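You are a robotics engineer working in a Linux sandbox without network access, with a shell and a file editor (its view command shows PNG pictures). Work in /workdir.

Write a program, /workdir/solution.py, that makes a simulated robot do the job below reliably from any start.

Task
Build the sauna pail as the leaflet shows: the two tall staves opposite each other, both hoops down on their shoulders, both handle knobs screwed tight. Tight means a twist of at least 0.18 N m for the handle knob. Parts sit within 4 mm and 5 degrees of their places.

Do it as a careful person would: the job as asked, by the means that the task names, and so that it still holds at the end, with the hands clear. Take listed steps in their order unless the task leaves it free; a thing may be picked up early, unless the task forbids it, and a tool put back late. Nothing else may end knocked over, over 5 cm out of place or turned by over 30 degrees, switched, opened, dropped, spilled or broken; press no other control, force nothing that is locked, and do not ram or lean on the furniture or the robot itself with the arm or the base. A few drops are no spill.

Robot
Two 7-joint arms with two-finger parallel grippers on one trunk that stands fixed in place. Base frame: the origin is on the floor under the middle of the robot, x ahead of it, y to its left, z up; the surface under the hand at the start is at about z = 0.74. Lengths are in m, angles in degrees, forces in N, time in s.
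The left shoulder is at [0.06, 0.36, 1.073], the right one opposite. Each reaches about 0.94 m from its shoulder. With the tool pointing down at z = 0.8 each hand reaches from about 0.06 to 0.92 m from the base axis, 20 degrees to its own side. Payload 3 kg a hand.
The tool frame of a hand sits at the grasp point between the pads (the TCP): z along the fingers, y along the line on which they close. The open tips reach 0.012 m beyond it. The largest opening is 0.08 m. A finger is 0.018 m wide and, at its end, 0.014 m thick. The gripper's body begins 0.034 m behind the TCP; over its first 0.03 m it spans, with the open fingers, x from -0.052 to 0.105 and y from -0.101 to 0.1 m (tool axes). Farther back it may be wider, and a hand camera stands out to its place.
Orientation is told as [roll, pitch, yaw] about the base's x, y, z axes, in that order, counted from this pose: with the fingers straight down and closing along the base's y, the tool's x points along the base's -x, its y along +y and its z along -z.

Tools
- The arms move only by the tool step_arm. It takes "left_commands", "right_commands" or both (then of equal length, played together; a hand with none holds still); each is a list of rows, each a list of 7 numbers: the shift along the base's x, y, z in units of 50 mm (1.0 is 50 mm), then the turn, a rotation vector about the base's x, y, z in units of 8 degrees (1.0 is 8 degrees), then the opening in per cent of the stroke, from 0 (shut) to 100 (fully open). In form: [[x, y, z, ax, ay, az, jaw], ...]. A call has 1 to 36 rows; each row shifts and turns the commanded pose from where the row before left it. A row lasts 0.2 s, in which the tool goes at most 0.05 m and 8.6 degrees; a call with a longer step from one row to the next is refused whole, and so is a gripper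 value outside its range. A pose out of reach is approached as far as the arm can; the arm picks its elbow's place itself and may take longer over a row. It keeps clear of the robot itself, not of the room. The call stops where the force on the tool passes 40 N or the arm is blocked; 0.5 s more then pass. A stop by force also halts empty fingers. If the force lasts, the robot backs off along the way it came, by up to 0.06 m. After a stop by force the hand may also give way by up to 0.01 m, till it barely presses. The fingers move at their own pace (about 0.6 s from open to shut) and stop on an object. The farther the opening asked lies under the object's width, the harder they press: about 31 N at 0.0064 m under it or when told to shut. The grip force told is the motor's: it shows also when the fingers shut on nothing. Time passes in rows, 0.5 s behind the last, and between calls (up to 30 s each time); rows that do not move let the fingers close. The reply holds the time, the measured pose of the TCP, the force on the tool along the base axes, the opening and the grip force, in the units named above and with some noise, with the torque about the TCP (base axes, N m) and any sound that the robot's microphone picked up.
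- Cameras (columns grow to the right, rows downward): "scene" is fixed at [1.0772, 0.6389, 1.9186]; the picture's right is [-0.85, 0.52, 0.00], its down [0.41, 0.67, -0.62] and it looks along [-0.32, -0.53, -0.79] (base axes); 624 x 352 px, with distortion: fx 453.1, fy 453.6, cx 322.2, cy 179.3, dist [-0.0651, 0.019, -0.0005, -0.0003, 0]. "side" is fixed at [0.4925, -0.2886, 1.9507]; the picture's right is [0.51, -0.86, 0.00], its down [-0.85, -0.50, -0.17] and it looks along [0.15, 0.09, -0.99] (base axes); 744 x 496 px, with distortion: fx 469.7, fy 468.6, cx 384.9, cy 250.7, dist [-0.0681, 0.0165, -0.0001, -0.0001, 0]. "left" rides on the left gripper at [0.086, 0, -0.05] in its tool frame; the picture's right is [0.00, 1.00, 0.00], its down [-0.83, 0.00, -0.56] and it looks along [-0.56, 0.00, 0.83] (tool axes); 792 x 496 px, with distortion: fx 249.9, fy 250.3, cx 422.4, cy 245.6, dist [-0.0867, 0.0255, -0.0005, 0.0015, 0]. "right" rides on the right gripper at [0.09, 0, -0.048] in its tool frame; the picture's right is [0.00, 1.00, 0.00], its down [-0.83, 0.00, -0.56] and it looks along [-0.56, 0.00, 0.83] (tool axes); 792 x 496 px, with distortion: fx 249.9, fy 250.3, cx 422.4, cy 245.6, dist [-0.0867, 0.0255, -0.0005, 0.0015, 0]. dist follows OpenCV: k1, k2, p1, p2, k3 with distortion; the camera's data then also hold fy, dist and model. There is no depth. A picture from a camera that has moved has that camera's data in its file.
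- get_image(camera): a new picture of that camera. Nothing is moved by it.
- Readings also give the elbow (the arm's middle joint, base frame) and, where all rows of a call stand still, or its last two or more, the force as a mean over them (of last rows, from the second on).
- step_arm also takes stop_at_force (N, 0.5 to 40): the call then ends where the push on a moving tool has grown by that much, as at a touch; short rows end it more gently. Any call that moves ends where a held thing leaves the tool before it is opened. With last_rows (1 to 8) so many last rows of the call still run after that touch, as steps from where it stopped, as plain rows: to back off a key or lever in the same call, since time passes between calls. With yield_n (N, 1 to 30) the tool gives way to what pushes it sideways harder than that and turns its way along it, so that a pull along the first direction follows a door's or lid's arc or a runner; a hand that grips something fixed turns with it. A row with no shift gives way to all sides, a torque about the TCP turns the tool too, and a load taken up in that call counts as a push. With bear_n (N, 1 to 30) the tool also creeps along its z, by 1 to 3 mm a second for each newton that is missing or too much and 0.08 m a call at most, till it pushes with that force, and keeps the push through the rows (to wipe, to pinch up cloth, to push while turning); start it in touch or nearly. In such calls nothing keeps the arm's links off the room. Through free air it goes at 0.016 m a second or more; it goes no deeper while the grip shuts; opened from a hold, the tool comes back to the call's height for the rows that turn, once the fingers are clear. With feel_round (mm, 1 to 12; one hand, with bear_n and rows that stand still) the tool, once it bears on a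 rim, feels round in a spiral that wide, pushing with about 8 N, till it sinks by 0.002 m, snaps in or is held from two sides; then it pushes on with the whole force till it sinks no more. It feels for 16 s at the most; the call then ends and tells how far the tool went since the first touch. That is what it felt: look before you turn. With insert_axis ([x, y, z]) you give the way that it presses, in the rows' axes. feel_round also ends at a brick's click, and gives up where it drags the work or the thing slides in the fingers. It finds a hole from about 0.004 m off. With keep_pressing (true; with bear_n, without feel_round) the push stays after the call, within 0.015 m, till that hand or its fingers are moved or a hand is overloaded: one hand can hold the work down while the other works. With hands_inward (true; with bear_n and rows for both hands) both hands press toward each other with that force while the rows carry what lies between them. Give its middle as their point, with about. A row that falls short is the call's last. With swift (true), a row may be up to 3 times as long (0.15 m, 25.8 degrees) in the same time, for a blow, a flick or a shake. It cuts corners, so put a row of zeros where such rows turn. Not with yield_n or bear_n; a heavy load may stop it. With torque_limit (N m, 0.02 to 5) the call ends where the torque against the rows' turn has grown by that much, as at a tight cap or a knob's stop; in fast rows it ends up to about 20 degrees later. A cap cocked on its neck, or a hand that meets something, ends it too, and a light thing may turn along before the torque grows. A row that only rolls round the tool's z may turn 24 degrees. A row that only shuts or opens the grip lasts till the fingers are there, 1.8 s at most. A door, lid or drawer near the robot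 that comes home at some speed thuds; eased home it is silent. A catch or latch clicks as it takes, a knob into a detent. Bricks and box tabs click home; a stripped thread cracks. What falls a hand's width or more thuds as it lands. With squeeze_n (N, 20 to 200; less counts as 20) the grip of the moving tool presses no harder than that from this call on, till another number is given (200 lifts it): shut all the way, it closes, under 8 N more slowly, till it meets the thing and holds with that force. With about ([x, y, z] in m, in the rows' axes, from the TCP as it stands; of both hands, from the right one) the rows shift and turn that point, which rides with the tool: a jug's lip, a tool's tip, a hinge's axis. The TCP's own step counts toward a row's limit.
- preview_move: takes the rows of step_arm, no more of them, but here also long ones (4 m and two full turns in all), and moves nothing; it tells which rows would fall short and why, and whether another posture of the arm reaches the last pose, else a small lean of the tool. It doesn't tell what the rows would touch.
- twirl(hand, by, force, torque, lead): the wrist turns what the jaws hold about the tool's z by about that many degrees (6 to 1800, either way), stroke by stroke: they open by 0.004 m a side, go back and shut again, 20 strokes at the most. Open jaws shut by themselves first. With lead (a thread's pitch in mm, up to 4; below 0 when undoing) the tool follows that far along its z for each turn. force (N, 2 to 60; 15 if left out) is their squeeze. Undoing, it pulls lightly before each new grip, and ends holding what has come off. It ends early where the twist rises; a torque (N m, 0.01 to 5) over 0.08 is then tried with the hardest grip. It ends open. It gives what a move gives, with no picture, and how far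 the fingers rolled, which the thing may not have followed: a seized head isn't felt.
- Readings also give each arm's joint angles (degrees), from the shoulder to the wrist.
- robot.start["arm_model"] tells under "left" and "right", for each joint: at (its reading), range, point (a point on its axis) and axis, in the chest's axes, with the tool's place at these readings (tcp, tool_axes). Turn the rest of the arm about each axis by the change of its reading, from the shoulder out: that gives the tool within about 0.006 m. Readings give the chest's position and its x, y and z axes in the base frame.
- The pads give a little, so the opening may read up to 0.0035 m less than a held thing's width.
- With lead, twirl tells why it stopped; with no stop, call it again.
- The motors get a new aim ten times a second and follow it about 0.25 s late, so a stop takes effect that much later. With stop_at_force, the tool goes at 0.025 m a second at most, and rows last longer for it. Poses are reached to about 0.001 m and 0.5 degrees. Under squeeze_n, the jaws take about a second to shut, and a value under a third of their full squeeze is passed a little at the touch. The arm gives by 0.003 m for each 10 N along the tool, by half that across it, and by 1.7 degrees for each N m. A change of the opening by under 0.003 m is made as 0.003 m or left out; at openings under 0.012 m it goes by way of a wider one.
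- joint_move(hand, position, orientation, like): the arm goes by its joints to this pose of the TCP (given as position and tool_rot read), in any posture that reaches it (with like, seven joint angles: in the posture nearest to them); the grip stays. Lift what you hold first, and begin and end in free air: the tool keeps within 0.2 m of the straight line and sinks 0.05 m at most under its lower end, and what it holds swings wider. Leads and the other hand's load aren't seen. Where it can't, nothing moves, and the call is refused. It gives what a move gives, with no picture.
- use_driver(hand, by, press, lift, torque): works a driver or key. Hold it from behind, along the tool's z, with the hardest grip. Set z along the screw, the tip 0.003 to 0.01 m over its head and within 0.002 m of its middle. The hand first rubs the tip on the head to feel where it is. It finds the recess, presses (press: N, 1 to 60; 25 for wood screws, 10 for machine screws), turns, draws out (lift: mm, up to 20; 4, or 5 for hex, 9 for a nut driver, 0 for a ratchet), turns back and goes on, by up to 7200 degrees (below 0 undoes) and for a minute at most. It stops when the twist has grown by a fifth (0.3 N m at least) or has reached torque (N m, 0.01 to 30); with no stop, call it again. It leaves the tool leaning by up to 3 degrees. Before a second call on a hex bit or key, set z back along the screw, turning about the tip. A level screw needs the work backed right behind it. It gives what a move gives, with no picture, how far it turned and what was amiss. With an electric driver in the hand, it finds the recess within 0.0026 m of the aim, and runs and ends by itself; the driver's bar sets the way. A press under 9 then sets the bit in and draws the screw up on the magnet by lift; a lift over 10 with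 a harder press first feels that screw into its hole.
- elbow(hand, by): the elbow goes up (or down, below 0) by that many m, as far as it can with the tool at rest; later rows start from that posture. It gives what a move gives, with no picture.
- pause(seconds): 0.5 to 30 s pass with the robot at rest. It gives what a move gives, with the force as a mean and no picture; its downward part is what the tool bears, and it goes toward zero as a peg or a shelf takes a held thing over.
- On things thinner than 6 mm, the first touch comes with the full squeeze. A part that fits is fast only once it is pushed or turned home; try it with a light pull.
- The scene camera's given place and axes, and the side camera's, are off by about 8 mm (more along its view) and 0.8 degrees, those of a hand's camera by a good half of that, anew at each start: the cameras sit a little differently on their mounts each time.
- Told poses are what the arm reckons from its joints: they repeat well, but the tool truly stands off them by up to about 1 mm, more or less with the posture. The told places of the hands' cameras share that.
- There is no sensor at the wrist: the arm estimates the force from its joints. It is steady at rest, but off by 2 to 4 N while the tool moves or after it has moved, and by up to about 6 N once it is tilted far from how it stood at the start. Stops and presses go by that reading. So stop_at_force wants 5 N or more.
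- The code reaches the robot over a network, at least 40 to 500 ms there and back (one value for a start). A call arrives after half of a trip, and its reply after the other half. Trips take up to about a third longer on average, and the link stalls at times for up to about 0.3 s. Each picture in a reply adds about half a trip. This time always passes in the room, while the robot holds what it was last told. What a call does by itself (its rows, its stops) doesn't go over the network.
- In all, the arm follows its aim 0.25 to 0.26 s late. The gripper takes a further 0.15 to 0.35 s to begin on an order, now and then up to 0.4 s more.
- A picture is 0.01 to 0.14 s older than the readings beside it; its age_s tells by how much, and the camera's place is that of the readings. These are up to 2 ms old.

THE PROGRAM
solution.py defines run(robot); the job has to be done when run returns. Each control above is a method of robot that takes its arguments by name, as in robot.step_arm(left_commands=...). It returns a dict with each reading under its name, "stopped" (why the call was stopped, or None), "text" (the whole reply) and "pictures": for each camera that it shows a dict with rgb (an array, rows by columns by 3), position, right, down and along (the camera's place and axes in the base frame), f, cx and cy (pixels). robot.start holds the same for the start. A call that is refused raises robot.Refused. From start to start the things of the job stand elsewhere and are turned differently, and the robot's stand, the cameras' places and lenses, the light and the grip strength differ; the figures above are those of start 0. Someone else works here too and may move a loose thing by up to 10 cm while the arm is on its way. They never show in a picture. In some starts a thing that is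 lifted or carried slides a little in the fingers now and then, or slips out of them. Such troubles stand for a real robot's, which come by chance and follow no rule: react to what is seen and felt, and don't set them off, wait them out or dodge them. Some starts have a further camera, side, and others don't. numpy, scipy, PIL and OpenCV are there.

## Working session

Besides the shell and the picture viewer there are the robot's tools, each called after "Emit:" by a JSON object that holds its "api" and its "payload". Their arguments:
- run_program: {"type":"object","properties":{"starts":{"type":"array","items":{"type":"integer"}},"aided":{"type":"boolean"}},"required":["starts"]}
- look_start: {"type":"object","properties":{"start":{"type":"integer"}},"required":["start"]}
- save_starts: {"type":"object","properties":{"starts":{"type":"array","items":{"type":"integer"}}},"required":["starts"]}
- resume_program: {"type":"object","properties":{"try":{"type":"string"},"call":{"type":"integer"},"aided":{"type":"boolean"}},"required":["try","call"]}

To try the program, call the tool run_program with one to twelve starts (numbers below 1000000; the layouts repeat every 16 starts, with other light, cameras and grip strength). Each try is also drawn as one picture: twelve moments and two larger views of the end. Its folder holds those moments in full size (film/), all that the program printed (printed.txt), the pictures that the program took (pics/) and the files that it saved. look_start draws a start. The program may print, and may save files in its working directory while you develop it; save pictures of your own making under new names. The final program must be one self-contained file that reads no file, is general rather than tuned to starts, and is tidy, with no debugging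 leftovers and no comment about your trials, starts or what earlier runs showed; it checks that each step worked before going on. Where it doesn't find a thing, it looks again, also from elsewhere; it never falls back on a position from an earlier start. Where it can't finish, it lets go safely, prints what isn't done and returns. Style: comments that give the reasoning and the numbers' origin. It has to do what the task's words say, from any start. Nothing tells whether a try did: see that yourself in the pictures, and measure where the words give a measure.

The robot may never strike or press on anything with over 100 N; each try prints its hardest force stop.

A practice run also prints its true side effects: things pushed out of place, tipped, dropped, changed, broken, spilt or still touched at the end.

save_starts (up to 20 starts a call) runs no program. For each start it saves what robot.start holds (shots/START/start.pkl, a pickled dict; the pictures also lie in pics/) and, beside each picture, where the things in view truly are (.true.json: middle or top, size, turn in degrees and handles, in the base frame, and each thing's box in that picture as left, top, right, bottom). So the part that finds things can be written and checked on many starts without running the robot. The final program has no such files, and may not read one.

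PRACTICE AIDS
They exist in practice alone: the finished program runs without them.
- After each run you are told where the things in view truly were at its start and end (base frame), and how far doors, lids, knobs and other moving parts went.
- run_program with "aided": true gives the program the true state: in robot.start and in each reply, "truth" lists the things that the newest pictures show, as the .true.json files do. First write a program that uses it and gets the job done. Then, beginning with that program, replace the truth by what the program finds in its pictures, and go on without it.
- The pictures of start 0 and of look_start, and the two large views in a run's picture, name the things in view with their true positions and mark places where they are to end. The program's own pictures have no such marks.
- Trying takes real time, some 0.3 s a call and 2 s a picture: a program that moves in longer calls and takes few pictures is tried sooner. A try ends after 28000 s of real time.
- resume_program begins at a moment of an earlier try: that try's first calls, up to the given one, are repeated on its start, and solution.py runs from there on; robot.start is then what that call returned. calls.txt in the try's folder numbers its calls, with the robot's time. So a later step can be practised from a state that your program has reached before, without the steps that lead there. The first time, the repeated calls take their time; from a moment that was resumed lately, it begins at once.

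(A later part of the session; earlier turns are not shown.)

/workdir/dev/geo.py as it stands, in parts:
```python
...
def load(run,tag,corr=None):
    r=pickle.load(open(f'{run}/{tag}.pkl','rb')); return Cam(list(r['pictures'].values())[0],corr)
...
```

View /workdir/v/a.png

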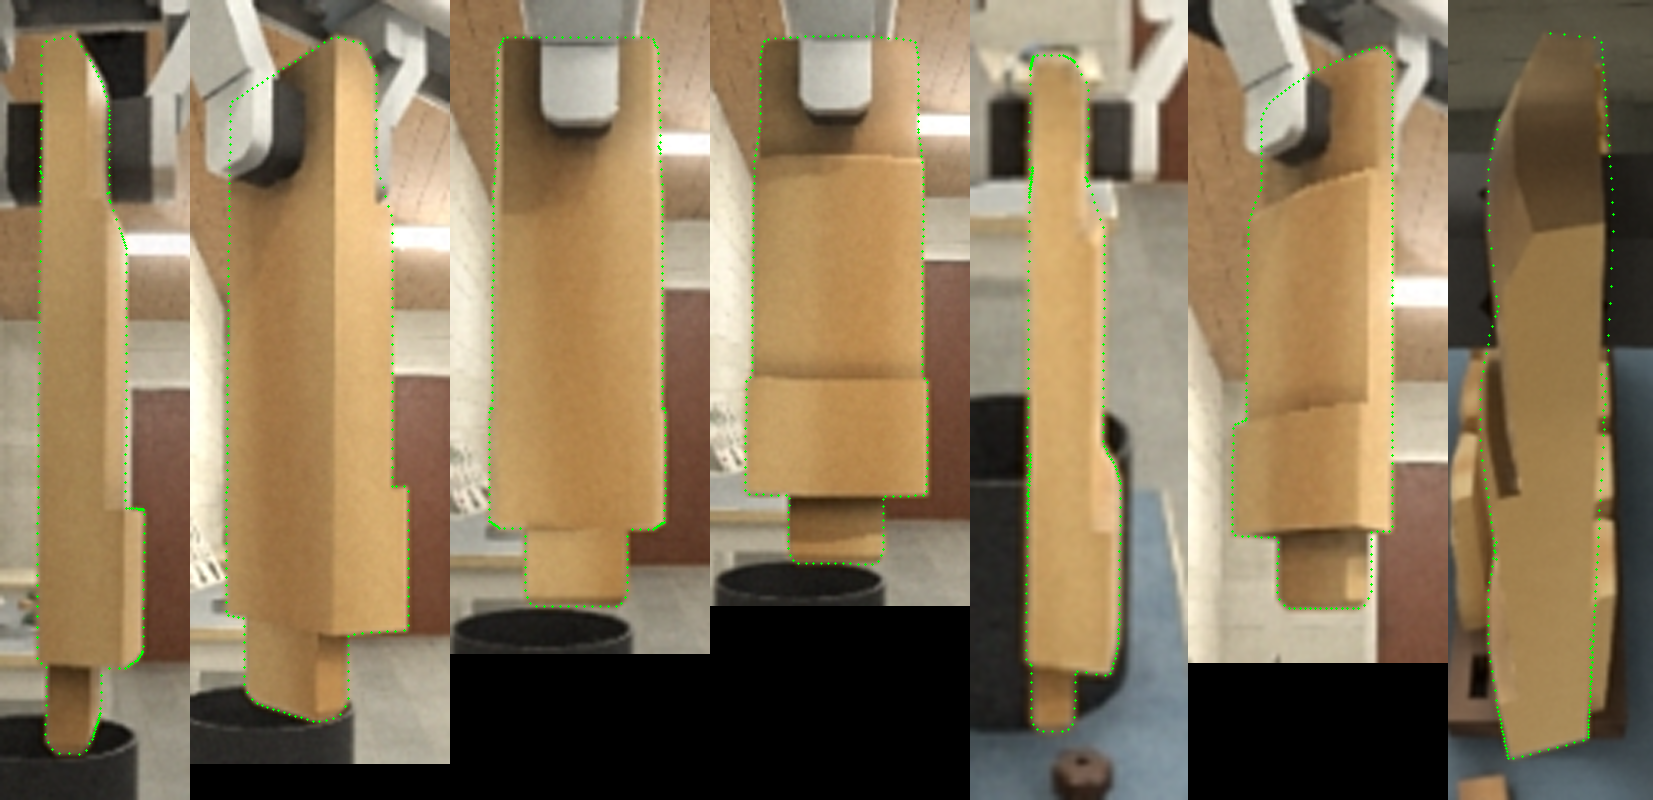

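```bash
cd /workdir && ls -la . dev dev/src runs && cat dev/src/10_geometry.py
```

```text
.:
total 40
drwxr-xr-x  8 agent agent 4096 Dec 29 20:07 .
drwxr-xr-x 22 root  root  4096 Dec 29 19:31 ..
drwxr-xr-x  3 agent agent 4096 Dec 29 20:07 dev
drwxr-xr-x  2 agent agent 4096 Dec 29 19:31 pics
drwxr-xr-x  6 agent agent 4096 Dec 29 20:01 runs
drwxr-xr-x 18 agent agent 4096 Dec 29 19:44 shots
-rw-r--r--  1 agent agent 3751 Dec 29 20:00 solution.py
drwxr-xr-x  3 agent agent 4096 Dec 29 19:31 start0
drwxr-xr-x  2 agent agent 4096 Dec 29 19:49 v

dev:
total 68
drwxr-xr-x 3 agent agent 4096 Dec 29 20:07 .
drwxr-xr-x 8 agent agent 4096 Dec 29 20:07 ..
-rw-r--r-- 1 agent agent 1447 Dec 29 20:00 base.py
-rw-r--r-- 1 agent agent 1735 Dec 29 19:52 cal0.py
-rw-r--r-- 1 agent agent 1694 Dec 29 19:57 cal1.py
-rw-r--r-- 1 agent agent 1722 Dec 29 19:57 cal2.py
-rw-r--r-- 1 agent agent  176 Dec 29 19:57 corrL0.npy
-rw-r--r-- 1 agent agent  176 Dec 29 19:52 corrR0.npy
-rw-r--r-- 1 agent agent  176 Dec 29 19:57 corrR0b.npy
-rw-r--r-- 1 agent agent 3145 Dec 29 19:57 geo.py
-rw-r--r-- 1 agent agent 2455 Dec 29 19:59 kin.py
-rw-r--r-- 1 agent agent  791 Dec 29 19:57 m1.py
-rw-r--r-- 1 agent agent  708 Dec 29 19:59 m2.py
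-rw-r--r-- 1 agent agent 1400 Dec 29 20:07 m3.py
-rw-r--r-- 1 agent agent 2884 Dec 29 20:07 shapefit.py
-rw-r--r-- 1 agent agent  911 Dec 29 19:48 show.py
drwxr-xr-x 2 agent agent 4096 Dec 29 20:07 src

dev/src:
total 16
drwxr-xr-x 2 agent agent 4096 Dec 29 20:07 .
drwxr-xr-x 3 agent agent 4096 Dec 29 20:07 ..
-rw-r--r-- 1 agent agent 7294 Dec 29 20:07 10_geometry.py

runs:
total 24
drwxr-xr-x 6 agent agent 4096 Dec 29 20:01 .
drwxr-xr-x 8 agent agent 4096 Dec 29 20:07 ..
drwxr-xr-x 4 agent agent 4096 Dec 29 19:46 002_start0
drwxr-xr-x 4 agent agent 4096 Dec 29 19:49 003_start0
drwxr-xr-x 4 agent agent 4096 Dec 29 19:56 004_start0
drwxr-xr-x 4 agent agent 4096 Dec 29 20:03 005_start0
import itertools

import cv2
import numpy as np
from scipy.ndimage import map_coordinates
from scipy.optimize import least_squares
from scipy.spatial import ConvexHull
from scipy.spatial.transform import Rotation

# ------------------------------------------------------------------ frames
# Poses are 4 x 4 matrices in the base frame, lengths in m, angles in degrees.

UP = np.array([0.0, 0.0, 1.0])
FINGERS_DOWN = np.diag([-1.0, 1.0, -1.0, 1.0])  # the tool's axes at zero roll, pitch and yaw


def frame(position=(0, 0, 0), yaw=0.0, pitch=0.0, roll=0.0):
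    pose = np.eye(4)
    pose[:3, :3] = Rotation.from_euler("xyz", [roll, pitch, yaw], degrees=True).as_matrix()
    pose[:3, 3] = position
    return pose


def tool(position, yaw=0.0, lean=0.0, roll=0.0):
    """A tool pose. It leans about the closing line; below 0 the camera's side is the low one."""
    return frame(position, yaw, lean, roll) @ FINGERS_DOWN


def tool_angles(pose):
    """Yaw, lean and roll, as tool() takes them."""
    return Rotation.from_matrix((pose @ FINGERS_DOWN)[:3, :3]).as_euler("xyz", degrees=True)[::-1]


def inverse(pose):
    back = np.eye(4)
    back[:3, :3] = pose[:3, :3].T
    back[:3, 3] = -pose[:3, :3].T @ pose[:3, 3]
    return back


def carry(pose, points):
    return np.asarray(points, float) @ pose[:3, :3].T + pose[:3, 3]


def shifted(pose, by):
    pose = pose.copy()
    pose[:3, 3] += by
    return pose


def twist(step):
    """The pose of a small step: a shift in m, then a rotation vector in radians."""
    pose = np.eye(4)
    pose[:3, :3] = Rotation.from_rotvec(step[3:]).as_matrix()
    pose[:3, 3] = step[:3]
    return pose


def unit(vectors):
    return vectors / (np.linalg.norm(vectors, axis=-1, keepdims=True) + 1e-12)


def heading(angle):
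    return np.array([np.cos(np.radians(angle)), np.sin(np.radians(angle)), 0.0])


def bearing(vector):
    return np.degrees(np.arctan2(vector[1], vector[0]))


def wrap(angle, period=360.0):
    return (angle + period / 2) % period - period / 2


def yaw_of(pose):
    return bearing(pose[:3, 0])


def tilt_of(pose):
    return np.degrees(np.arccos(np.clip(pose[2, 2], -1, 1)))


def apart(a, b):
    """Distance and angle between two poses."""
    turn = Rotation.from_matrix(a[:3, :3] @ b[:3, :3].T).magnitude()
    return np.linalg.norm(a[:3, 3] - b[:3, 3]), np.degrees(turn)


# ------------------------------------------------------------------ solids
# One model of each thing serves both to find it in pictures and to keep clear of it.

def prism(outline, low, high):
    return [(x, y, z) for x, y in outline for z in (low, high)]


def box(xs, ys, zs):
    return list(itertools.product(xs, ys, zs))


def circle(radius, count=48, x=0.0, y=0.0):
    return [(x + radius * c, y + radius * s) for c, s, _ in map(heading, np.arange(count) * 360 / count)]


class Shape:
    """A union of convex solids, each given by its corners. Holes are (anticlockwise outline,
    height) on a face that looks up; only their rims are modelled."""

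    def __init__(self, solids, holes=(), spacing=0.004):
        planes, edges = [], []
        for corners in solids:
            corners = np.array(corners, float)
            hull = ConvexHull(corners)
            _, first = np.unique(np.round(hull.equations, 5) + 0.0, axis=0, return_index=True)
            planes.append(hull.equations[first])
            for face, others in enumerate(hull.neighbors):
                for k, other in enumerate(others):
                    sides = hull.equations[[face, other], :3]
                    if face < other and sides[0] @ sides[1] < 0.9999:
                        edges.append((*corners[np.delete(hull.simplices[face], k)], *sides, False))
        for outline, z in holes:
            rim = np.c_[outline, np.full(len(outline), z)]
            for a, b in zip(rim, np.roll(rim, -1, axis=0)):
                edges.append((a, b, UP, unit(np.cross(UP, b - a)), True))
        samples = []
        for a, b, one, two, hole in edges:
            count = max(1, round(np.linalg.norm(b - a) / spacing))
            samples += [np.r_[a + (b - a) * (k + 0.5) / count, unit(b - a), one, two, hole]
                        for k in range(count)]
        samples = np.array(samples)
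        self.points, self.tangents, self.one, self.two = (samples[:, k:k + 3] for k in (0, 3, 6, 9))
        self.hole = samples[:, 12] > 0
        self.planes = np.vstack(planes).astype(np.float32)
        self.starts = np.cumsum([0] + [len(p) for p in planes[:-1]])
        self.corners = np.vstack(solids)
        self.low, self.high = self.corners.min(axis=0), self.corners.max(axis=0)
        dense = np.vstack([self.corners, self.points])
        self.skin = dense[np.unique(np.round(dense / 0.004), axis=0, return_index=True)[1]]

    def distance(self, points):
        """How far each point lies outside; a lower bound, and exact in front of a face."""
        beyond = points.astype(np.float32) @ self.planes[:, :3].T + self.planes[:, 3]
        return np.maximum.reduceat(beyond, self.starts, axis=1).min(axis=1)

    def nearest(self, points, within):
        points = points[((points > self.low - within) & (points < self.high + within)).all(axis=1)]
        return min(within, float(self.distance(points).min())) if len(points) else within

    def first_hit(self, origin, rays):
        """The multiple of each ray at which it meets the shape; infinite where it passes by."""
        hits = np.full(len(rays), np.inf)
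        ends = (np.array([self.low, self.high]) - origin)[:, None] / np.where(rays == 0, 1e-9, rays)
        near = ends.min(axis=0).max(axis=1) <= ends.max(axis=0).min(axis=1)
        rate = (rays[near] @ self.planes[:, :3].T).astype(np.float32)
        rate[rate == 0] = 1e-9
        at = -(self.planes[:, :3] @ origin + self.planes[:, 3]).astype(np.float32) / rate
        enter = np.maximum.reduceat(np.where(rate < 0, at, -np.inf), self.starts, axis=1)
        leave = np.minimum.reduceat(np.where(rate > 0, at, np.inf), self.starts, axis=1)
        hits[near] = np.where((enter < leave) & (enter > 0), enter, np.inf).min(axis=1)
        return hits


class Thing:
    """A shape at a pose. The pose counts from the parent, if it has one: the thing that it
    sits in or on, or the hand that holds it."""

    def __init__(self, name, shape, local=None, parent=None):
        self.name, self.shape, self.local, self.parent = name, shape, local, parent

    @property
    def pose(self):
        return self.local if self.parent is None else self.parent.pose @ self.local

    @pose.setter
    def pose(self, pose):
        self.local = pose if self.parent is None else inverse(self.parent.pose) @ pose

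    @property
    def position(self):
        return self.pose[:3, 3]

    def rest_on(self, parent):
        pose = self.pose
        self.parent = parent
        self.pose = pose


def gap(a, pose_a, b, pose_b, within=0.03):
    """The free space between two shapes, up to `within`."""
    a_in_b = inverse(pose_b) @ pose_a
    corners = carry(a_in_b, box(*zip(a.low, a.high)))
    if (corners.min(axis=0) > b.high + within).any() or (corners.max(axis=0) < b.low - within).any():
        return within
    return min(b.nearest(carry(a_in_b, a.skin), within), a.nearest(carry(inverse(a_in_b), b.skin), within))
```

```bash
cd /workdir && cat dev/base.py dev/geo.py dev/shapefit.py dev/m3.py dev/cal0.py dev/kin.py dev/show.py
```

```text
import numpy as np, cv2, pickle
from scipy.spatial.transform import Rotation as Rot
R0=np.diag([-1.,1,-1])
def Rrpy(r,p,y): return Rot.from_euler('xyz',[r,p,y],degrees=True).as_matrix()@R0
class Arm:
    def __init__(s,robot,name,rep):
        s.robot=robot; s.name=name; s.jaw=100; s.upd(rep)
    def upd(s,rep):
        s.rep=rep; s.p=np.array(rep[s.name+'_position']); s.R=Rrpy(*rep[s.name+'_tool_rot'])
        s.F=np.array(rep[s.name+'_contact_force']); s.w=rep[s.name+'_gripper_width']
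    def rows(s,p,R=None,jaw=None,step=0.04,ang=8):
        if R is None: R=s.R
        if jaw is not None: s.jaw=jaw
        d=np.array(p)-s.p; rv=Rot.from_matrix(R@s.R.T).as_rotvec(degrees=True)
        n=max(1,int(np.ceil(np.linalg.norm(d)/step)),int(np.ceil(np.linalg.norm(rv)/ang)))
        return [list(d/n/0.05)+list(rv/n/8)+[s.jaw] for _ in range(n)]
    def go(s,p,R=None,jaw=None,step=0.04,ang=8,**kw):
        rows=s.rows(p,R,jaw,step,ang)
        for i in range(0,len(rows),36):
            rep=s.robot.step_arm(**{s.name+'_commands':rows[i:i+36]},**kw); s.upd(rep)
            if rep['stopped']: print('STOPPED',rep['stopped']); break
        print(s.name,'go',np.round(p,4),'->',s.p,rep[s.name+'_tool_rot'],s.F,s.w,rep['clock'],np.round(rep[s.name+'_joint angles']).astype(int))
        return rep
    def pic(s,tag=None):
        rep=s.robot.get_image(camera=s.name)
        if tag: pickle.dump(rep,open(tag+'.pkl','wb'))
        return rep
import numpy as np, cv2, pickle
from scipy.spatial.transform import Rotation as Rot
from scipy.optimize import least_squares
from scipy.ndimage import map_coordinates
class Cam:
    def __init__(s,p,corr=None):
        s.rgb=p['rgb']; s.p0=np.array(p['position'],float)
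        M=np.array([p['right'],p['down'],p['along']],float).T
        u,_,vt=np.linalg.svd(M); s.R0=u@vt
        s.f=p['f']; s.fy=p.get('fy',p['f']); s.cx=p['cx']; s.cy=p['cy']; s.d=np.array(p.get('dist',[0]*5),float)
        s.set(np.zeros(6) if corr is None else corr)
    def set(s,c):
        s.p=s.p0+s.R0@c[:3]; s.R=s.R0@Rot.from_rotvec(c[3:6]).as_matrix(); return s
    def proj(s,X):
        q=(np.asarray(X,float)-s.p)@s.R; z=np.maximum(q[...,2],1e-3)
        x=q[...,0]/z; y=q[...,1]/z; r2=x*x+y*y; k1,k2,p1,p2,k3=s.d
        g=1+r2*(k1+r2*(k2+r2*k3))
        return np.stack([s.f*(x*g+2*p1*x*y+p2*(r2+2*x*x))+s.cx, s.fy*(y*g+p1*(r2+2*y*y)+2*p2*x*y)+s.cy],-1)
    def ray(s,uv):
        uv=np.asarray(uv,float); K=np.array([[s.f,0,s.cx],[0,s.fy,s.cy],[0,0,1]])
        n=cv2.undistortPointsIter(uv.reshape(-1,1,2),K,s.d,None,None,(3,50,1e-9)).reshape(-1,2)
        d=np.c_[n,np.ones(len(n))]@s.R.T
        return (d/np.linalg.norm(d,axis=1)[:,None]).reshape(uv.shape[:-1]+(3,))
    def hit(s,uv,z=None,n=(0,0,1),o=None):
        d=s.ray(uv); n=np.array(n,float); o=np.array([0,0,z]) if o is None else np.array(o)
        return s.p+d*(((o-s.p)@n)/(d@n))[...,None]
    def ortho(s,o,ex,ey,w,h,res):
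        a,b=np.meshgrid((np.arange(w)-w/2)*res,(np.arange(h)-h/2)*res)
        uv=s.proj(np.array(o)+a[...,None]*np.array(ex)+b[...,None]*np.array(ey)).astype(np.float32)
        return cv2.remap(s.rgb,uv[...,0],uv[...,1],cv2.INTER_CUBIC)
def load(run,tag,corr=None):
    r=pickle.load(open(f'{run}/{tag}.pkl','rb')); return Cam(list(r['pictures'].values())[0],corr)
def edges(cam,F,X,T,Nn,rng):
    """search along image normal for strongest rise of F toward the 3D direction Nn"""
    u=cam.proj(X); t=cam.proj(X+T*1e-4)-u; t/=np.linalg.norm(t,axis=1)[:,None]+1e-12
    n=np.c_[-t[:,1],t[:,0]]; n*=np.sign(((cam.proj(X+Nn*1e-4)-u)*n).sum(1))[:,None]
    s=np.arange(-rng-1,rng+1.01,0.25); P=u[:,None]+s[None,:,None]*n[:,None]
    v=map_coordinates(F,[P[...,1],P[...,0]],order=1,mode='nearest')
    g=v[:,8:]-v[:,:-8]; ss=s[4:-4]; k=np.clip(g.argmax(1),2,len(ss)-3); i=np.arange(len(k))
    a,b,c=g[i,k-2],g[i,k],g[i,k+2]; off=ss[k]+0.5*np.clip(0.5*(a-c)/np.minimum(a-2*b+c,-1e-6),-1,1)
    H,W=F.shape; ok=(u[:,0]>5)&(u[:,0]<W-5)&(u[:,1]>5)&(u[:,1]<H-5)
    return u+off[:,None]*n,n,b*ok
def grid(im,res,step=0.01,lab=True):
    im=im.copy(); h,w=im.shape[:2]; o=im.copy()
    for k in range(-40,41):
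        x=int(round(w/2+k*step/res)); y=int(round(h/2+k*step/res))
        cv2.line(o,(x,0),(x,h),(0,255,255),1); cv2.line(o,(0,y),(w,y),(0,255,255),1)
    im=cv2.addWeighted(im,0.75,o,0.25,0)
    for k in range(-40,41):
        x=int(round(w/2+k*step/res)); y=int(round(h/2+k*step/res))
        if k%2==0: cv2.putText(im,str(round(k*step*1000)),(x-8,12),0,0.35,(255,0,0),1)
        cv2.putText(im,str(round(k*step*1000)),(2,y+4),0,0.35,(255,0,0),1)
    return im
import sys; sys.path.insert(0,'dev')
exec(open('dev/src/10_geometry.py').read())
from geo import load, edges as findedges, Cam
def samples(solids,cam,pose,others=()):
    """silhouette samples tied to vertex indices"""
    sh=Shape(solids); eye=carry(inverse(pose),cam.p); out=[]; base=0
    for c in solids:
        c=np.array(c,float); h=ConvexHull(c)
        for f,o in enumerate(h.neighbors):
            for k,g in enumerate(o):
                n1,n2=h.equations[[f,g],:3]
                if f<g and n1@n2<0.9999:
                    i,j=np.delete(h.simplices[f],k); v=c[i]-eye
                    if (n1@v)*(n2@v)<0:
                        n=max(1,round(np.linalg.norm(c[i]-c[j])/0.002))
                        m=unit(np.cross(c[j]-c[i],v)); m*=np.sign(m@(n1+n2))
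                        for q in range(n): out.append(np.r_[base+i,base+j,(q+.5)/n,m])
        base+=len(c)
    out=np.array(out); V=np.vstack(solids); i,j=out[:,0].astype(int),out[:,1].astype(int); t=out[:,2:3]
    P=V[i]*(1-t)+V[j]*t; ok=~np.isfinite(sh.first_hit(eye,P+out[:,3:]*0.0007-eye))
    return i[ok],j[ok],t[ok],unit(V[j]-V[i])[ok],out[ok,3:]
def fit(build,x,sig,views,ranges=(5,4,3,2,2,1.5),thr=10,draw=None,crop=None):
    """build(x,k)->(solids,pose) for view k"""
    x=np.array(x,float); x0=x.copy(); sig=np.array(sig)
    for rng in ranges:
        obs=[]
        for k,c in enumerate(views):
            S,pose=build(x,k); i,j,t,T,N=samples(S,c,pose); V=carry(pose,np.vstack(S)); X=V[i]*(1-t)+V[j]*t
            F=cv2.GaussianBlur(c.rgb[...,2].astype(np.float32)-c.rgb[...,0],(0,0),0.7)
            e,n,g=findedges(c,F,X,T@pose[:3,:3].T,N@pose[:3,:3].T,rng); ok=g>thr
            obs.append((i[ok],j[ok],t[ok],e[ok],n[ok]))
        def res(x):
            r=[]
            for k,(c,(i,j,t,e,n)) in enumerate(zip(views,obs)):
                S,pose=build(x,k); V=carry(pose,np.vstack(S)); r.append(((c.proj(V[i]*(1-t)+V[j]*t)-e)*n).sum(1))
            return np.r_[np.concatenate(r),(x-x0)/sig*0.5]
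        s=least_squares(res,x,loss='cauchy',f_scale=max(0.4,rng/5),x_scale=sig,max_nfev=15); x=s.x
    print('med',np.median(abs(s.fun)).round(3),len(s.fun))
    if draw:
        ims=[]
        for k,(c,(i,j,t,e,n)) in enumerate(zip(views,obs)):
            S,pose=build(x,k); i,j,t,T,N=samples(S,c,pose); V=carry(pose,np.vstack(S)); u=c.proj(V[i]*(1-t)+V[j]*t)
            lo=np.maximum(u.min(0)-12,0).astype(int); hi=np.minimum(u.max(0)+12,[791,495]).astype(int)
            sc=min(crop[0]/(hi-lo)[0],crop[1]/(hi-lo)[1]); im=cv2.resize(c.rgb[lo[1]:hi[1],lo[0]:hi[0]],None,fx=sc,fy=sc,interpolation=cv2.INTER_CUBIC)
            for p in (u-lo+.5)*sc-.5: cv2.circle(im,(int(round(p[0])),int(round(p[1]))),1,(0,255,0),-1)
            im=im[::-1,::-1][:crop[1],:crop[0]]; ims.append(np.pad(im,((0,crop[1]-im.shape[0]),(0,0),(0,0))))
        cv2.imwrite(draw,np.hstack(ims)[...,::-1])
    return x
exec(open('dev/shapefit.py').read())
cL=np.load('dev/corrL0.npy'); cR=np.load('dev/corrR0b.npy'); run='runs/004_start0'
tags=['s0','s1','s2','s3','h1','h3']; views=[load(run,t,cL) for t in tags]+[load(run,'grip2',cR)]
P=[([0.6001,-0.1401,1.1204],85),([0.6002,-0.1397,1.1199],129.9),([0.6003,-0.1398,1.1204],180),([0.5997,-0.1399,1.1199],-0.4),([0.6005,-0.1403,1.1198],90.6),([0.5996,-0.14,1.1702],-45.1),([0.6001,-0.1401,1.1204],85)]
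names='rin gapv R1 R2 R3 z1 z2a z2 z3a z3 Rtop tw tt tl ch'.split()
x0=[73.5,0.4,93.5,90,86.5,30,83,90,115,125,82,13,4.5,19.5,1.5]
def sec(rin,g,R,z):
    w=rin*np.tan(np.pi/12)-g; a=np.pi/12-g/R
    return [((rin-79.5)/1e3,s*w/1e3,z/1e3) for s in (-1,1)]+[((R*np.cos(b)-79.5)/1e3,R*np.sin(b)/1e3,z/1e3) for b in np.linspace(-a,a,5)]
def build(x,k):
    rin,g,R1,R2,R3,z1,z2a,z2,z3a,z3,Rt,tw,tt,tl,ch=x[:15]
    S=[sec(rin,g,R1,0)+sec(rin,g,R1,z1),sec(rin,g,R2,z1-1)+sec(rin,g,R2,z2a)+sec(rin,g,R3,z2),sec(rin,g,R3,z2-1)+sec(rin,g,R3,z3a)+sec(rin,g,Rt,z3),
       np.array(box((-tt,tt),(-tw,tw),(1,-tl+2*ch))+box((ch-tt,tt-ch),(ch-tw,tw-ch),(-tl,)))/1e3]
    d=x[15:21]; e=x[21+3*k:24+3*k]/1e3; p,yaw=P[k]
    return S,frame(np.array(p)+e,yaw+90)@frame(d[:3]/1e3,*d[3:])@frame((0,0,-0.1105))
x=fit(build,x0+[0]*6+[0]*21,[2]*15+[2,2,2,1,1,1]+[0.7]*21,views,draw='v/a.png',crop=(260,800))
print(dict(zip(names,np.round(x[:15],2).tolist()))); print(np.round(x[15:],1))
import sys; sys.path.insert(0,'dev')
from geo import *
run='runs/003_start0'
tags=['bot0','bot1','bot2','bar0','bar1','nh1','nh0','liner0','knob0','rackend0']
cams=[load(run,t) for t in tags]
def model(q):
    cx,cy,z,yaw,R,w,t=q; X=[];T=[];N=[]
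    for k in range(12):
        a=yaw+k*np.pi/6; r=np.array([np.cos(a),np.sin(a),0]); tt=np.array([-r[1],r[0],0]); c=np.array([cx,cy,z])+R*r
        for sg in (-1,1):
            for f in (-.35,-.18,0,.18,.35): X.append(c+sg*t/2*r+f*w*tt);T.append(tt);N.append(sg*r)
            for f in (-.2,0,.2): X.append(c+sg*w/2*tt+f*t*r);T.append(r);N.append(sg*tt)
    return map(np.array,(X,T,N))
x=np.r_[np.zeros(6),0.74,-0.18,0.768,np.radians(4),0.077,0.026,0.011]
for it,rng in enumerate([9,7,5,4,3,2,2]):
    X,T,N=model(x[6:]); obs=[]
    for c in cams[:3] if it<3 else cams:
        c.set(x[:6]); F=cv2.GaussianBlur(c.rgb[...,0].astype(np.float32),(0,0),0.6)
        e,n,g=edges(c,F,X,T,N,rng); obs.append((c,e,n,g>25))
    def res(x):
        X,_,_=model(x[6:]); r=[((c.set(x[:6]).proj(X)-e)*n).sum(1)[ok] for c,e,n,ok in obs]
        return np.r_[np.concatenate(r),x[:3]/0.004*0.3,x[3:6]/0.008*0.3,(x[8]-0.768)/0.001]
    s=least_squares(res,x,loss='cauchy',f_scale=max(0.4,rng/5),x_scale=0.001); x=s.x
    print(np.round(x[:3]*1e3,2),np.round(np.degrees(x[3:6]),2),np.round(x[6:9],4),round(np.degrees(x[9]),2),np.round(x[10:]*1e3,2),np.median(abs(s.fun)),len(s.fun))
X,_,_=model(x[6:])
for t,(c,e,n,ok) in zip(tags,obs):
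    r=((c.set(x[:6]).proj(X)-e)*n).sum(1)[ok]; print(t,ok.sum(),np.median(abs(r)).round(2))
np.save('dev/corrR0.npy',x[:6])
im=np.hstack([c.ortho([x[6]-0.05,x[7],x[8]],[0,-1,0],[-1,0,0],800,500,0.0002) for c in (cams[1],cams[2])])
cv2.imwrite('v/a.png',im[...,::-1])
import numpy as np, pickle
from scipy.spatial.transform import Rotation as Rot
R0=np.diag([-1.,1,-1])
def Rrpy(r,p,y): return Rot.from_euler('xyz',[r,p,y],degrees=True).as_matrix()@R0
AM=pickle.load(open('/workdir/shots/0/start.pkl','rb'))['arm_model']; CH=np.array([0,0,1.073])
def rod(a,t):
    K=np.array([[0,-a[2],a[1]],[a[2],0,-a[0]],[-a[1],a[0],0]]); return np.eye(3)+np.sin(t)*K+(1-np.cos(t))*K@K
def fk(h,q):
    m=AM[h]; R=np.eye(3); t=np.zeros(3); P=[];A=[]
    for i in range(7):
        p=R@m['point'][i]+t; a=R@m['axis'][i]; a/=np.linalg.norm(a); P.append(p+CH);A.append(a)
        Q=rod(a,np.radians(q[i]-m['at'][i])); R=Q@R; t=Q@(t-p)+p
    return R@m['tcp']+t+CH, R@np.array(m['tool_axes']).T, np.array(P),np.array(A)
def ik(h,p,R,q,q3=0):
    q=np.array(q,float)
    for it in range(60):
        x,Rx,P,A=fk(h,q); e=np.r_[p-x,0.3*Rot.from_matrix(R@Rx.T).as_rotvec(),0.01*np.radians(q3-q[2])]
        J=np.vstack([np.cross(A,x-P).T,0.3*A.T,0.01*np.eye(7)[2]])
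        d=np.linalg.solve(J.T@J+1e-5*np.eye(7)+0.02*(e@e)*np.eye(7),J.T@e); d*=min(1,0.3/abs(d).max()); q+=np.degrees(d); q[3]=max(q[3],28)
        if abs(d).max()<1e-4: break
    return q,np.linalg.norm(e[:6]),np.linalg.norm(P[4]-P[0])
def solve(h,p,pitch,yaw,q3=0):
    q=np.array(AM[h]['at']); p0=fk(h,q)[0]
    for f in (0.25,.5,.75,1): q,e,d=ik(h,p0+(np.array(p)-p0)*f,Rrpy(0,pitch*f,yaw*f),q,q3*f)
    return q,e,d
if __name__=='__main__':
    def pr(t,h,p,pitch,yaw,q3=0):
        q,e,d=solve(h,p,pitch,yaw,q3); print(f'{t:28s}',np.round(p,3),pitch,yaw,np.round(q).astype(int),f'err {e*1e3:.0f} d {d:.3f}')
    for q3 in (0,30,-30,60,-60): pr('type2 rack0 q3=%d'%q3,'right',[0.58,-0.02,0.88],-30,-90,q3)
    for p in ([0.659,0.257,0.95],[0.659,0.257,1.0],[0.594,0.264,0.88],[0.648,0.152,0.88]):
        for pit in (-10,-20,-30,-45): pr('type1','right',p,pit,84)
    C=np.array([0.735,-0.2,0.88])
    for phi,typ in ((45,1),(75,1),(-15,2),(15,2),(30,2),(150,2),(165,2),(180,2),(195,2),(225,1),(255,1)):
        a=np.radians(phi); y=phi-90 if typ==1 else phi+90
        if y>230: y-=360
        pr(f'slot {phi} t{typ}','right',C+0.08*np.array([np.cos(a),np.sin(a),0]),-30,y)
    for p0 in (-15,0,15,30,45,60):
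        a=np.radians(p0+90)
        for z in (0.81,1.02): pr(f'L ear {p0}','left',np.r_[C[:2]+0.106*np.array([np.cos(a),np.sin(a)]),z],45,90+p0)
        for z in (0.81,1.02): pr(f'R ear {p0}','right',np.r_[C[:2]-0.106*np.array([np.cos(a),np.sin(a)]),z],45,-90+p0)
import sys,pickle,cv2,numpy as np
# usage: show.py out scale run tag[:x0,y0,x1,y1] ...   (pictures are turned 180 deg)
out,sc,run=sys.argv[1],float(sys.argv[2]),sys.argv[3]
ims=[]
for t in sys.argv[4:]:
    box=None
    if ':' in t: t,b=t.split(':'); box=list(map(int,b.split(',')))
    r=pickle.load(open(f'{run}/{t}.pkl','rb'))
    im=list(r['pictures'].values())[0]['rgb'][::-1,::-1]
    if box: im=im[box[1]:box[3],box[0]:box[2]]
    im=cv2.resize(np.ascontiguousarray(im),None,fx=sc,fy=sc,interpolation=cv2.INTER_CUBIC)
    cv2.putText(im,t,(5,20),0,0.7,(255,0,0),2); ims.append(im)
H=max(i.shape[0] for i in ims); W=max(i.shape[1] for i in ims)
ims=[np.pad(i,((0,H-i.shape[0]),(0,W-i.shape[1]),(0,0))) for i in ims]
nc=max(1,min(len(ims),1700//W))
while len(ims)%nc: ims.append(np.zeros_like(ims[0]))
cv2.imwrite(f'v/{out}.png',np.vstack([np.hstack(ims[i:i+nc]) for i in range(0,len(ims),nc)])[...,::-1])
```

View /workdir/start0/pics/000_scene.png

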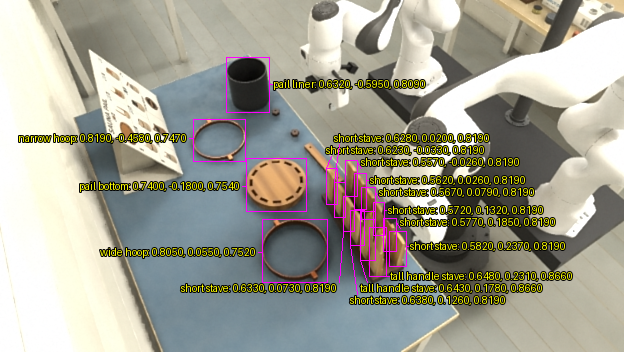

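View /workdir/start0/pics/000_right.png

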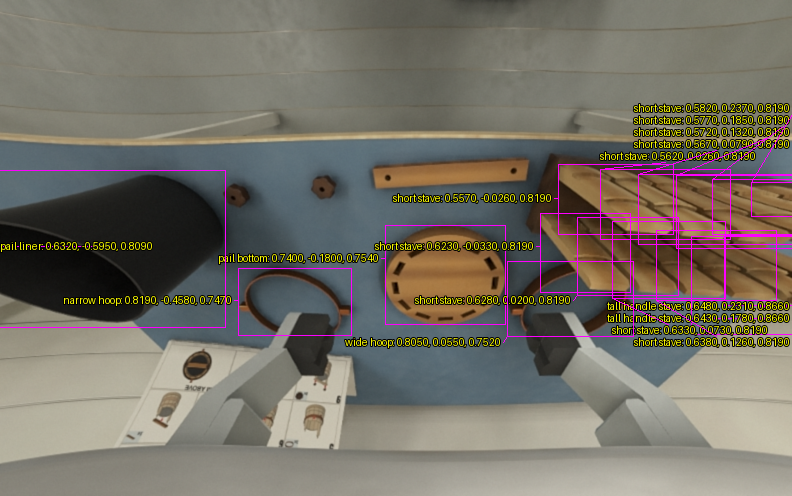

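```bash
cd /workdir && ls shots/0 shots/0/pics && python -c "
import json,glob
for f in sorted(glob.glob('shots/0/pics/*scene*.true.json')): print(json.dumps(json.load(open(f)))[:2500])
" && ls runs/003_start0 runs/004_start0 runs/005_start0 | head -100 && python -c "
import pickle
s=pickle.load(open('/workdir/shots/0/start.pkl','rb'))
print(s.keys()); print(s['arm_model'])"
```

```text
shots/0:
pics
start.pkl

shots/0/pics:
000_left.json
000_left.png
000_left.true.json
000_right.json
000_right.png
000_right.true.json
000_scene.json
000_scene.png
000_scene.true.json
000_side.json
000_side.png
000_side.true.json
{"time_s": 0.0, "things": [{"name": "pail bottom", "centre": [0.74, -0.18, 0.754], "size": [0.19, 0.19, 0.028], "yaw": -86.0, "tilt": 0, "foot_top_z": [0.74, 0.768], "box": [246, 158, 306, 211]}, {"name": "tall handle stave", "centre": [0.648, 0.231, 0.866], "size": [0.048, 0.02, 0.238], "yaw": 85.0, "tilt": 0, "foot_top_z": [0.747, 0.985], "box": [369, 227, 386, 276]}, {"name": "short stave", "centre": [0.557, -0.026, 0.819], "size": [0.048, 0.02, 0.145], "yaw": 85.0, "tilt": 0, "foot_top_z": [0.747, 0.892], "box": [345, 160, 357, 196]}, {"name": "short stave", "centre": [0.562, 0.026, 0.819], "size": [0.048, 0.02, 0.145], "yaw": 85.0, "tilt": 0, "foot_top_z": [0.747, 0.892], "box": [354, 173, 366, 209]}, {"name": "short stave", "centre": [0.567, 0.079, 0.819], "size": [0.048, 0.02, 0.145], "yaw": 85.0, "tilt": 0, "foot_top_z": [0.747, 0.892], "box": [361, 187, 375, 219]}, {"name": "short stave", "centre": [0.572, 0.132, 0.819], "size": [0.048, 0.02, 0.145], "yaw": 85.0, "tilt": 0, "foot_top_z": [0.747, 0.892], "box": [373, 202, 384, 235]}, {"name": "short stave", "centre": [0.577, 0.185, 0.819], "size": [0.048, 0.02, 0.145], "yaw": 85.0, "tilt": 0, "foot_top_z":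 [0.747, 0.892], "box": [383, 218, 396, 251]}, {"name": "tall handle stave", "centre": [0.643, 0.178, 0.866], "size": [0.048, 0.02, 0.238], "yaw": 85.0, "tilt": 0, "foot_top_z": [0.747, 0.985], "box": [360, 211, 375, 260]}, {"name": "short stave", "centre": [0.582, 0.237, 0.819], "size": [0.048, 0.02, 0.145], "yaw": 85.0, "tilt": 0, "foot_top_z": [0.747, 0.892], "box": [389, 231, 406, 266]}, {"name": "short stave", "centre": [0.623, -0.033, 0.819], "size": [0.048, 0.02, 0.145], "yaw": 85.0, "tilt": 0, "foot_top_z": [0.747, 0.892], "box": [326, 168, 337, 204]}, {"name": "short stave", "centre": [0.628, 0.02, 0.819], "size": [0.048, 0.02, 0.145], "yaw": 85.0, "tilt": 0, "foot_top_z": [0.747, 0.892], "box": [334, 182, 345, 217]}, {"name": "short stave", "centre": [0.633, 0.073, 0.819], "size": [0.048, 0.02, 0.145], "yaw": 85.0, "tilt": 0, "foot_top_z": [0.747, 0.892], "box": [343, 196, 354, 231]}, {"name": "short stave", "centre": [0.638, 0.126, 0.819], "size": [0.048, 0.02, 0.145], "yaw": 85.0, "tilt": 0, "foot_top_z": [0.747, 0.892], "box": [350, 210, 364, 245]}, {"name": "wide hoop", "centre": [0.805, 0.055, 0.752], "size": [0.222, 0.186, 0.024], "yaw": -88.0, "tilt": 0, "foot_top_z": [0.74, 0.764], "box": [262, 219, 327, 282]}, {"name": "narrow hoop", "centre": [0.819, -0.458, 0.747], "size": [0.
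runs/003_start0:
bar0.pkl
bar1.pkl
bot0.pkl
bot1.pkl
bot2.pkl
calls.txt
film
film.png
knob0.pkl
knob1.pkl
knob2.pkl
leaf1.pkl
leaf2.pkl
leaf3.pkl
leaf4.pkl
liner0.pkl
nh0.pkl
nh1.pkl
pics
printed.txt
rack0.pkl
rack1.pkl
rack2.pkl
rack3.pkl
rack4.pkl
rack5.pkl
rackend0.pkl
rackend1.pkl
solution.py
wh0.pkl
wh1.pkl

runs/004_start0:
calls.txt
film
film.png
grip0.pkl
grip1.pkl
grip2.pkl
h0.pkl
h1.pkl
h2.pkl
h3.pkl
ins0.pkl
ins1.pkl
ins2.pkl
ins3.pkl
ins4.pkl
ins5.pkl
lc0.pkl
lc1.pkl
lc2.pkl
lc3.pkl
pics
pre0.pkl
pre1.pkl
printed.txt
s0.pkl
s1.pkl
s2.pkl
s3.pkl
solution.py

runs/005_start0:
calls.txt
film
film.png
l0.pkl
l1.pkl
l2.pkl
n0.pkl
n1.pkl
n2.pkl
n3.pkl
p0.pkl
pics
printed.txt
solution.py
w0.pkl
w1.pkl
w2.pkl
w3.pkl
w4.pkl
dict_keys(['stopped', 'text', 'clock', 'left_position', 'left_tool_rot', 'left_contact_force', 'left_moment', 'left_gripper_width', 'left_gripper_force', 'left_joint angles', 'left_elbow', 'right_position', 'right_tool_rot', 'right_contact_force', 'right_moment', 'right_gripper_width', 'right_gripper_force', 'right_joint angles', 'right_elbow', 'chest position', 'chest axes', 'pictures', 'arm_model'])
{'left': {'at': [4.48, 6.86, 4.44, 110.72, -0.58, 62.43, 9.12], 'range': [[-164.0, 164.0], [-99.0, 99.0], [-164.0, 164.0], [6.0, 174.0], [-164.0, 164.0], [-33.0, 179.0], [-209.0, 119.0]], 'point': [[0.06, 0.36, 0.0], [0.06, 0.36, 0.0], [0.0976, 0.3571, 0.3137], [0.1785, 0.3443, 0.3039], [0.5524, 0.2849, 0.1994], [0.5524, 0.2849, 0.1994], [0.6393, 0.2708, 0.0924]], 'axis': [[0.0, 0.0, -1.0], [0.0781, 0.9969, 0.0], [-0.1191, 0.0093, -0.9928], [0.1545, 0.988, -0.0092], [-0.8752, 0.1412, 0.4627], [0.1591, 0.9873, -0.0003], [-0.0001, 0.0003, 1.0]], 'slides': [False, False, False, False, False, False, False], 'tcp': [0.6393, 0.2708, -0.0076], 'tool_axes': [[-1.0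, 0.0007, -0.0001], [0.0007, 1.0, -0.0003], [0.0001, -0.0003, -1.0]]}, 'right': {'at': [12.39, -2.38, 4.56, 130.98, 0.24, 51.44, 16.85], 'range': [[-164.0, 164.0], [-99.0, 99.0], [-164.0, 164.0], [6.0, 174.0], [-164.0, 164.0], [-33.0, 179.0], [-209.0, 119.0]], 'point': [[0.06, -0.36, 0.0], [0.06, -0.36, 0.0], [0.0472, -0.3628, 0.3157], [0.126, -0.3388, 0.3191], [0.4625, -0.2369, 0.144], [0.4625, -0.2369, 0.144], [0.5466, -0.2115, 0.0369]], 'axis': [[0.0, 0.0, 1.0], [-0.2146, 0.9767, 0.0], [-0.0406, -0.0089, 0.9991], [-0.2915, 0.9566, -0.0033], [0.7481, 0.2258, -0.624], [-0.2889, 0.9574, 0.0], [-0.0009, -0.0002, -1.0]], 'slides': [False, False, False, False, False, False, False], 'tcp': [0.5465, -0.2115, -0.0631], 'tool_axes': [[-1.0, 0.0009, 0.0009], [0.0009, 1.0, -0.0002], [-0.0009, -0.0002, -1.0]]}}
```

```bash
cd /workdir && python dev/show.py a 1.0 runs/003_start0 bar0 bar1 knob0 knob1 knob2 rackend0 rackend1 liner0 && python dev/show.py b 1.0 runs/003_start0 leaf1 leaf2 leaf3 leaf4
```

```text
(no output)
```

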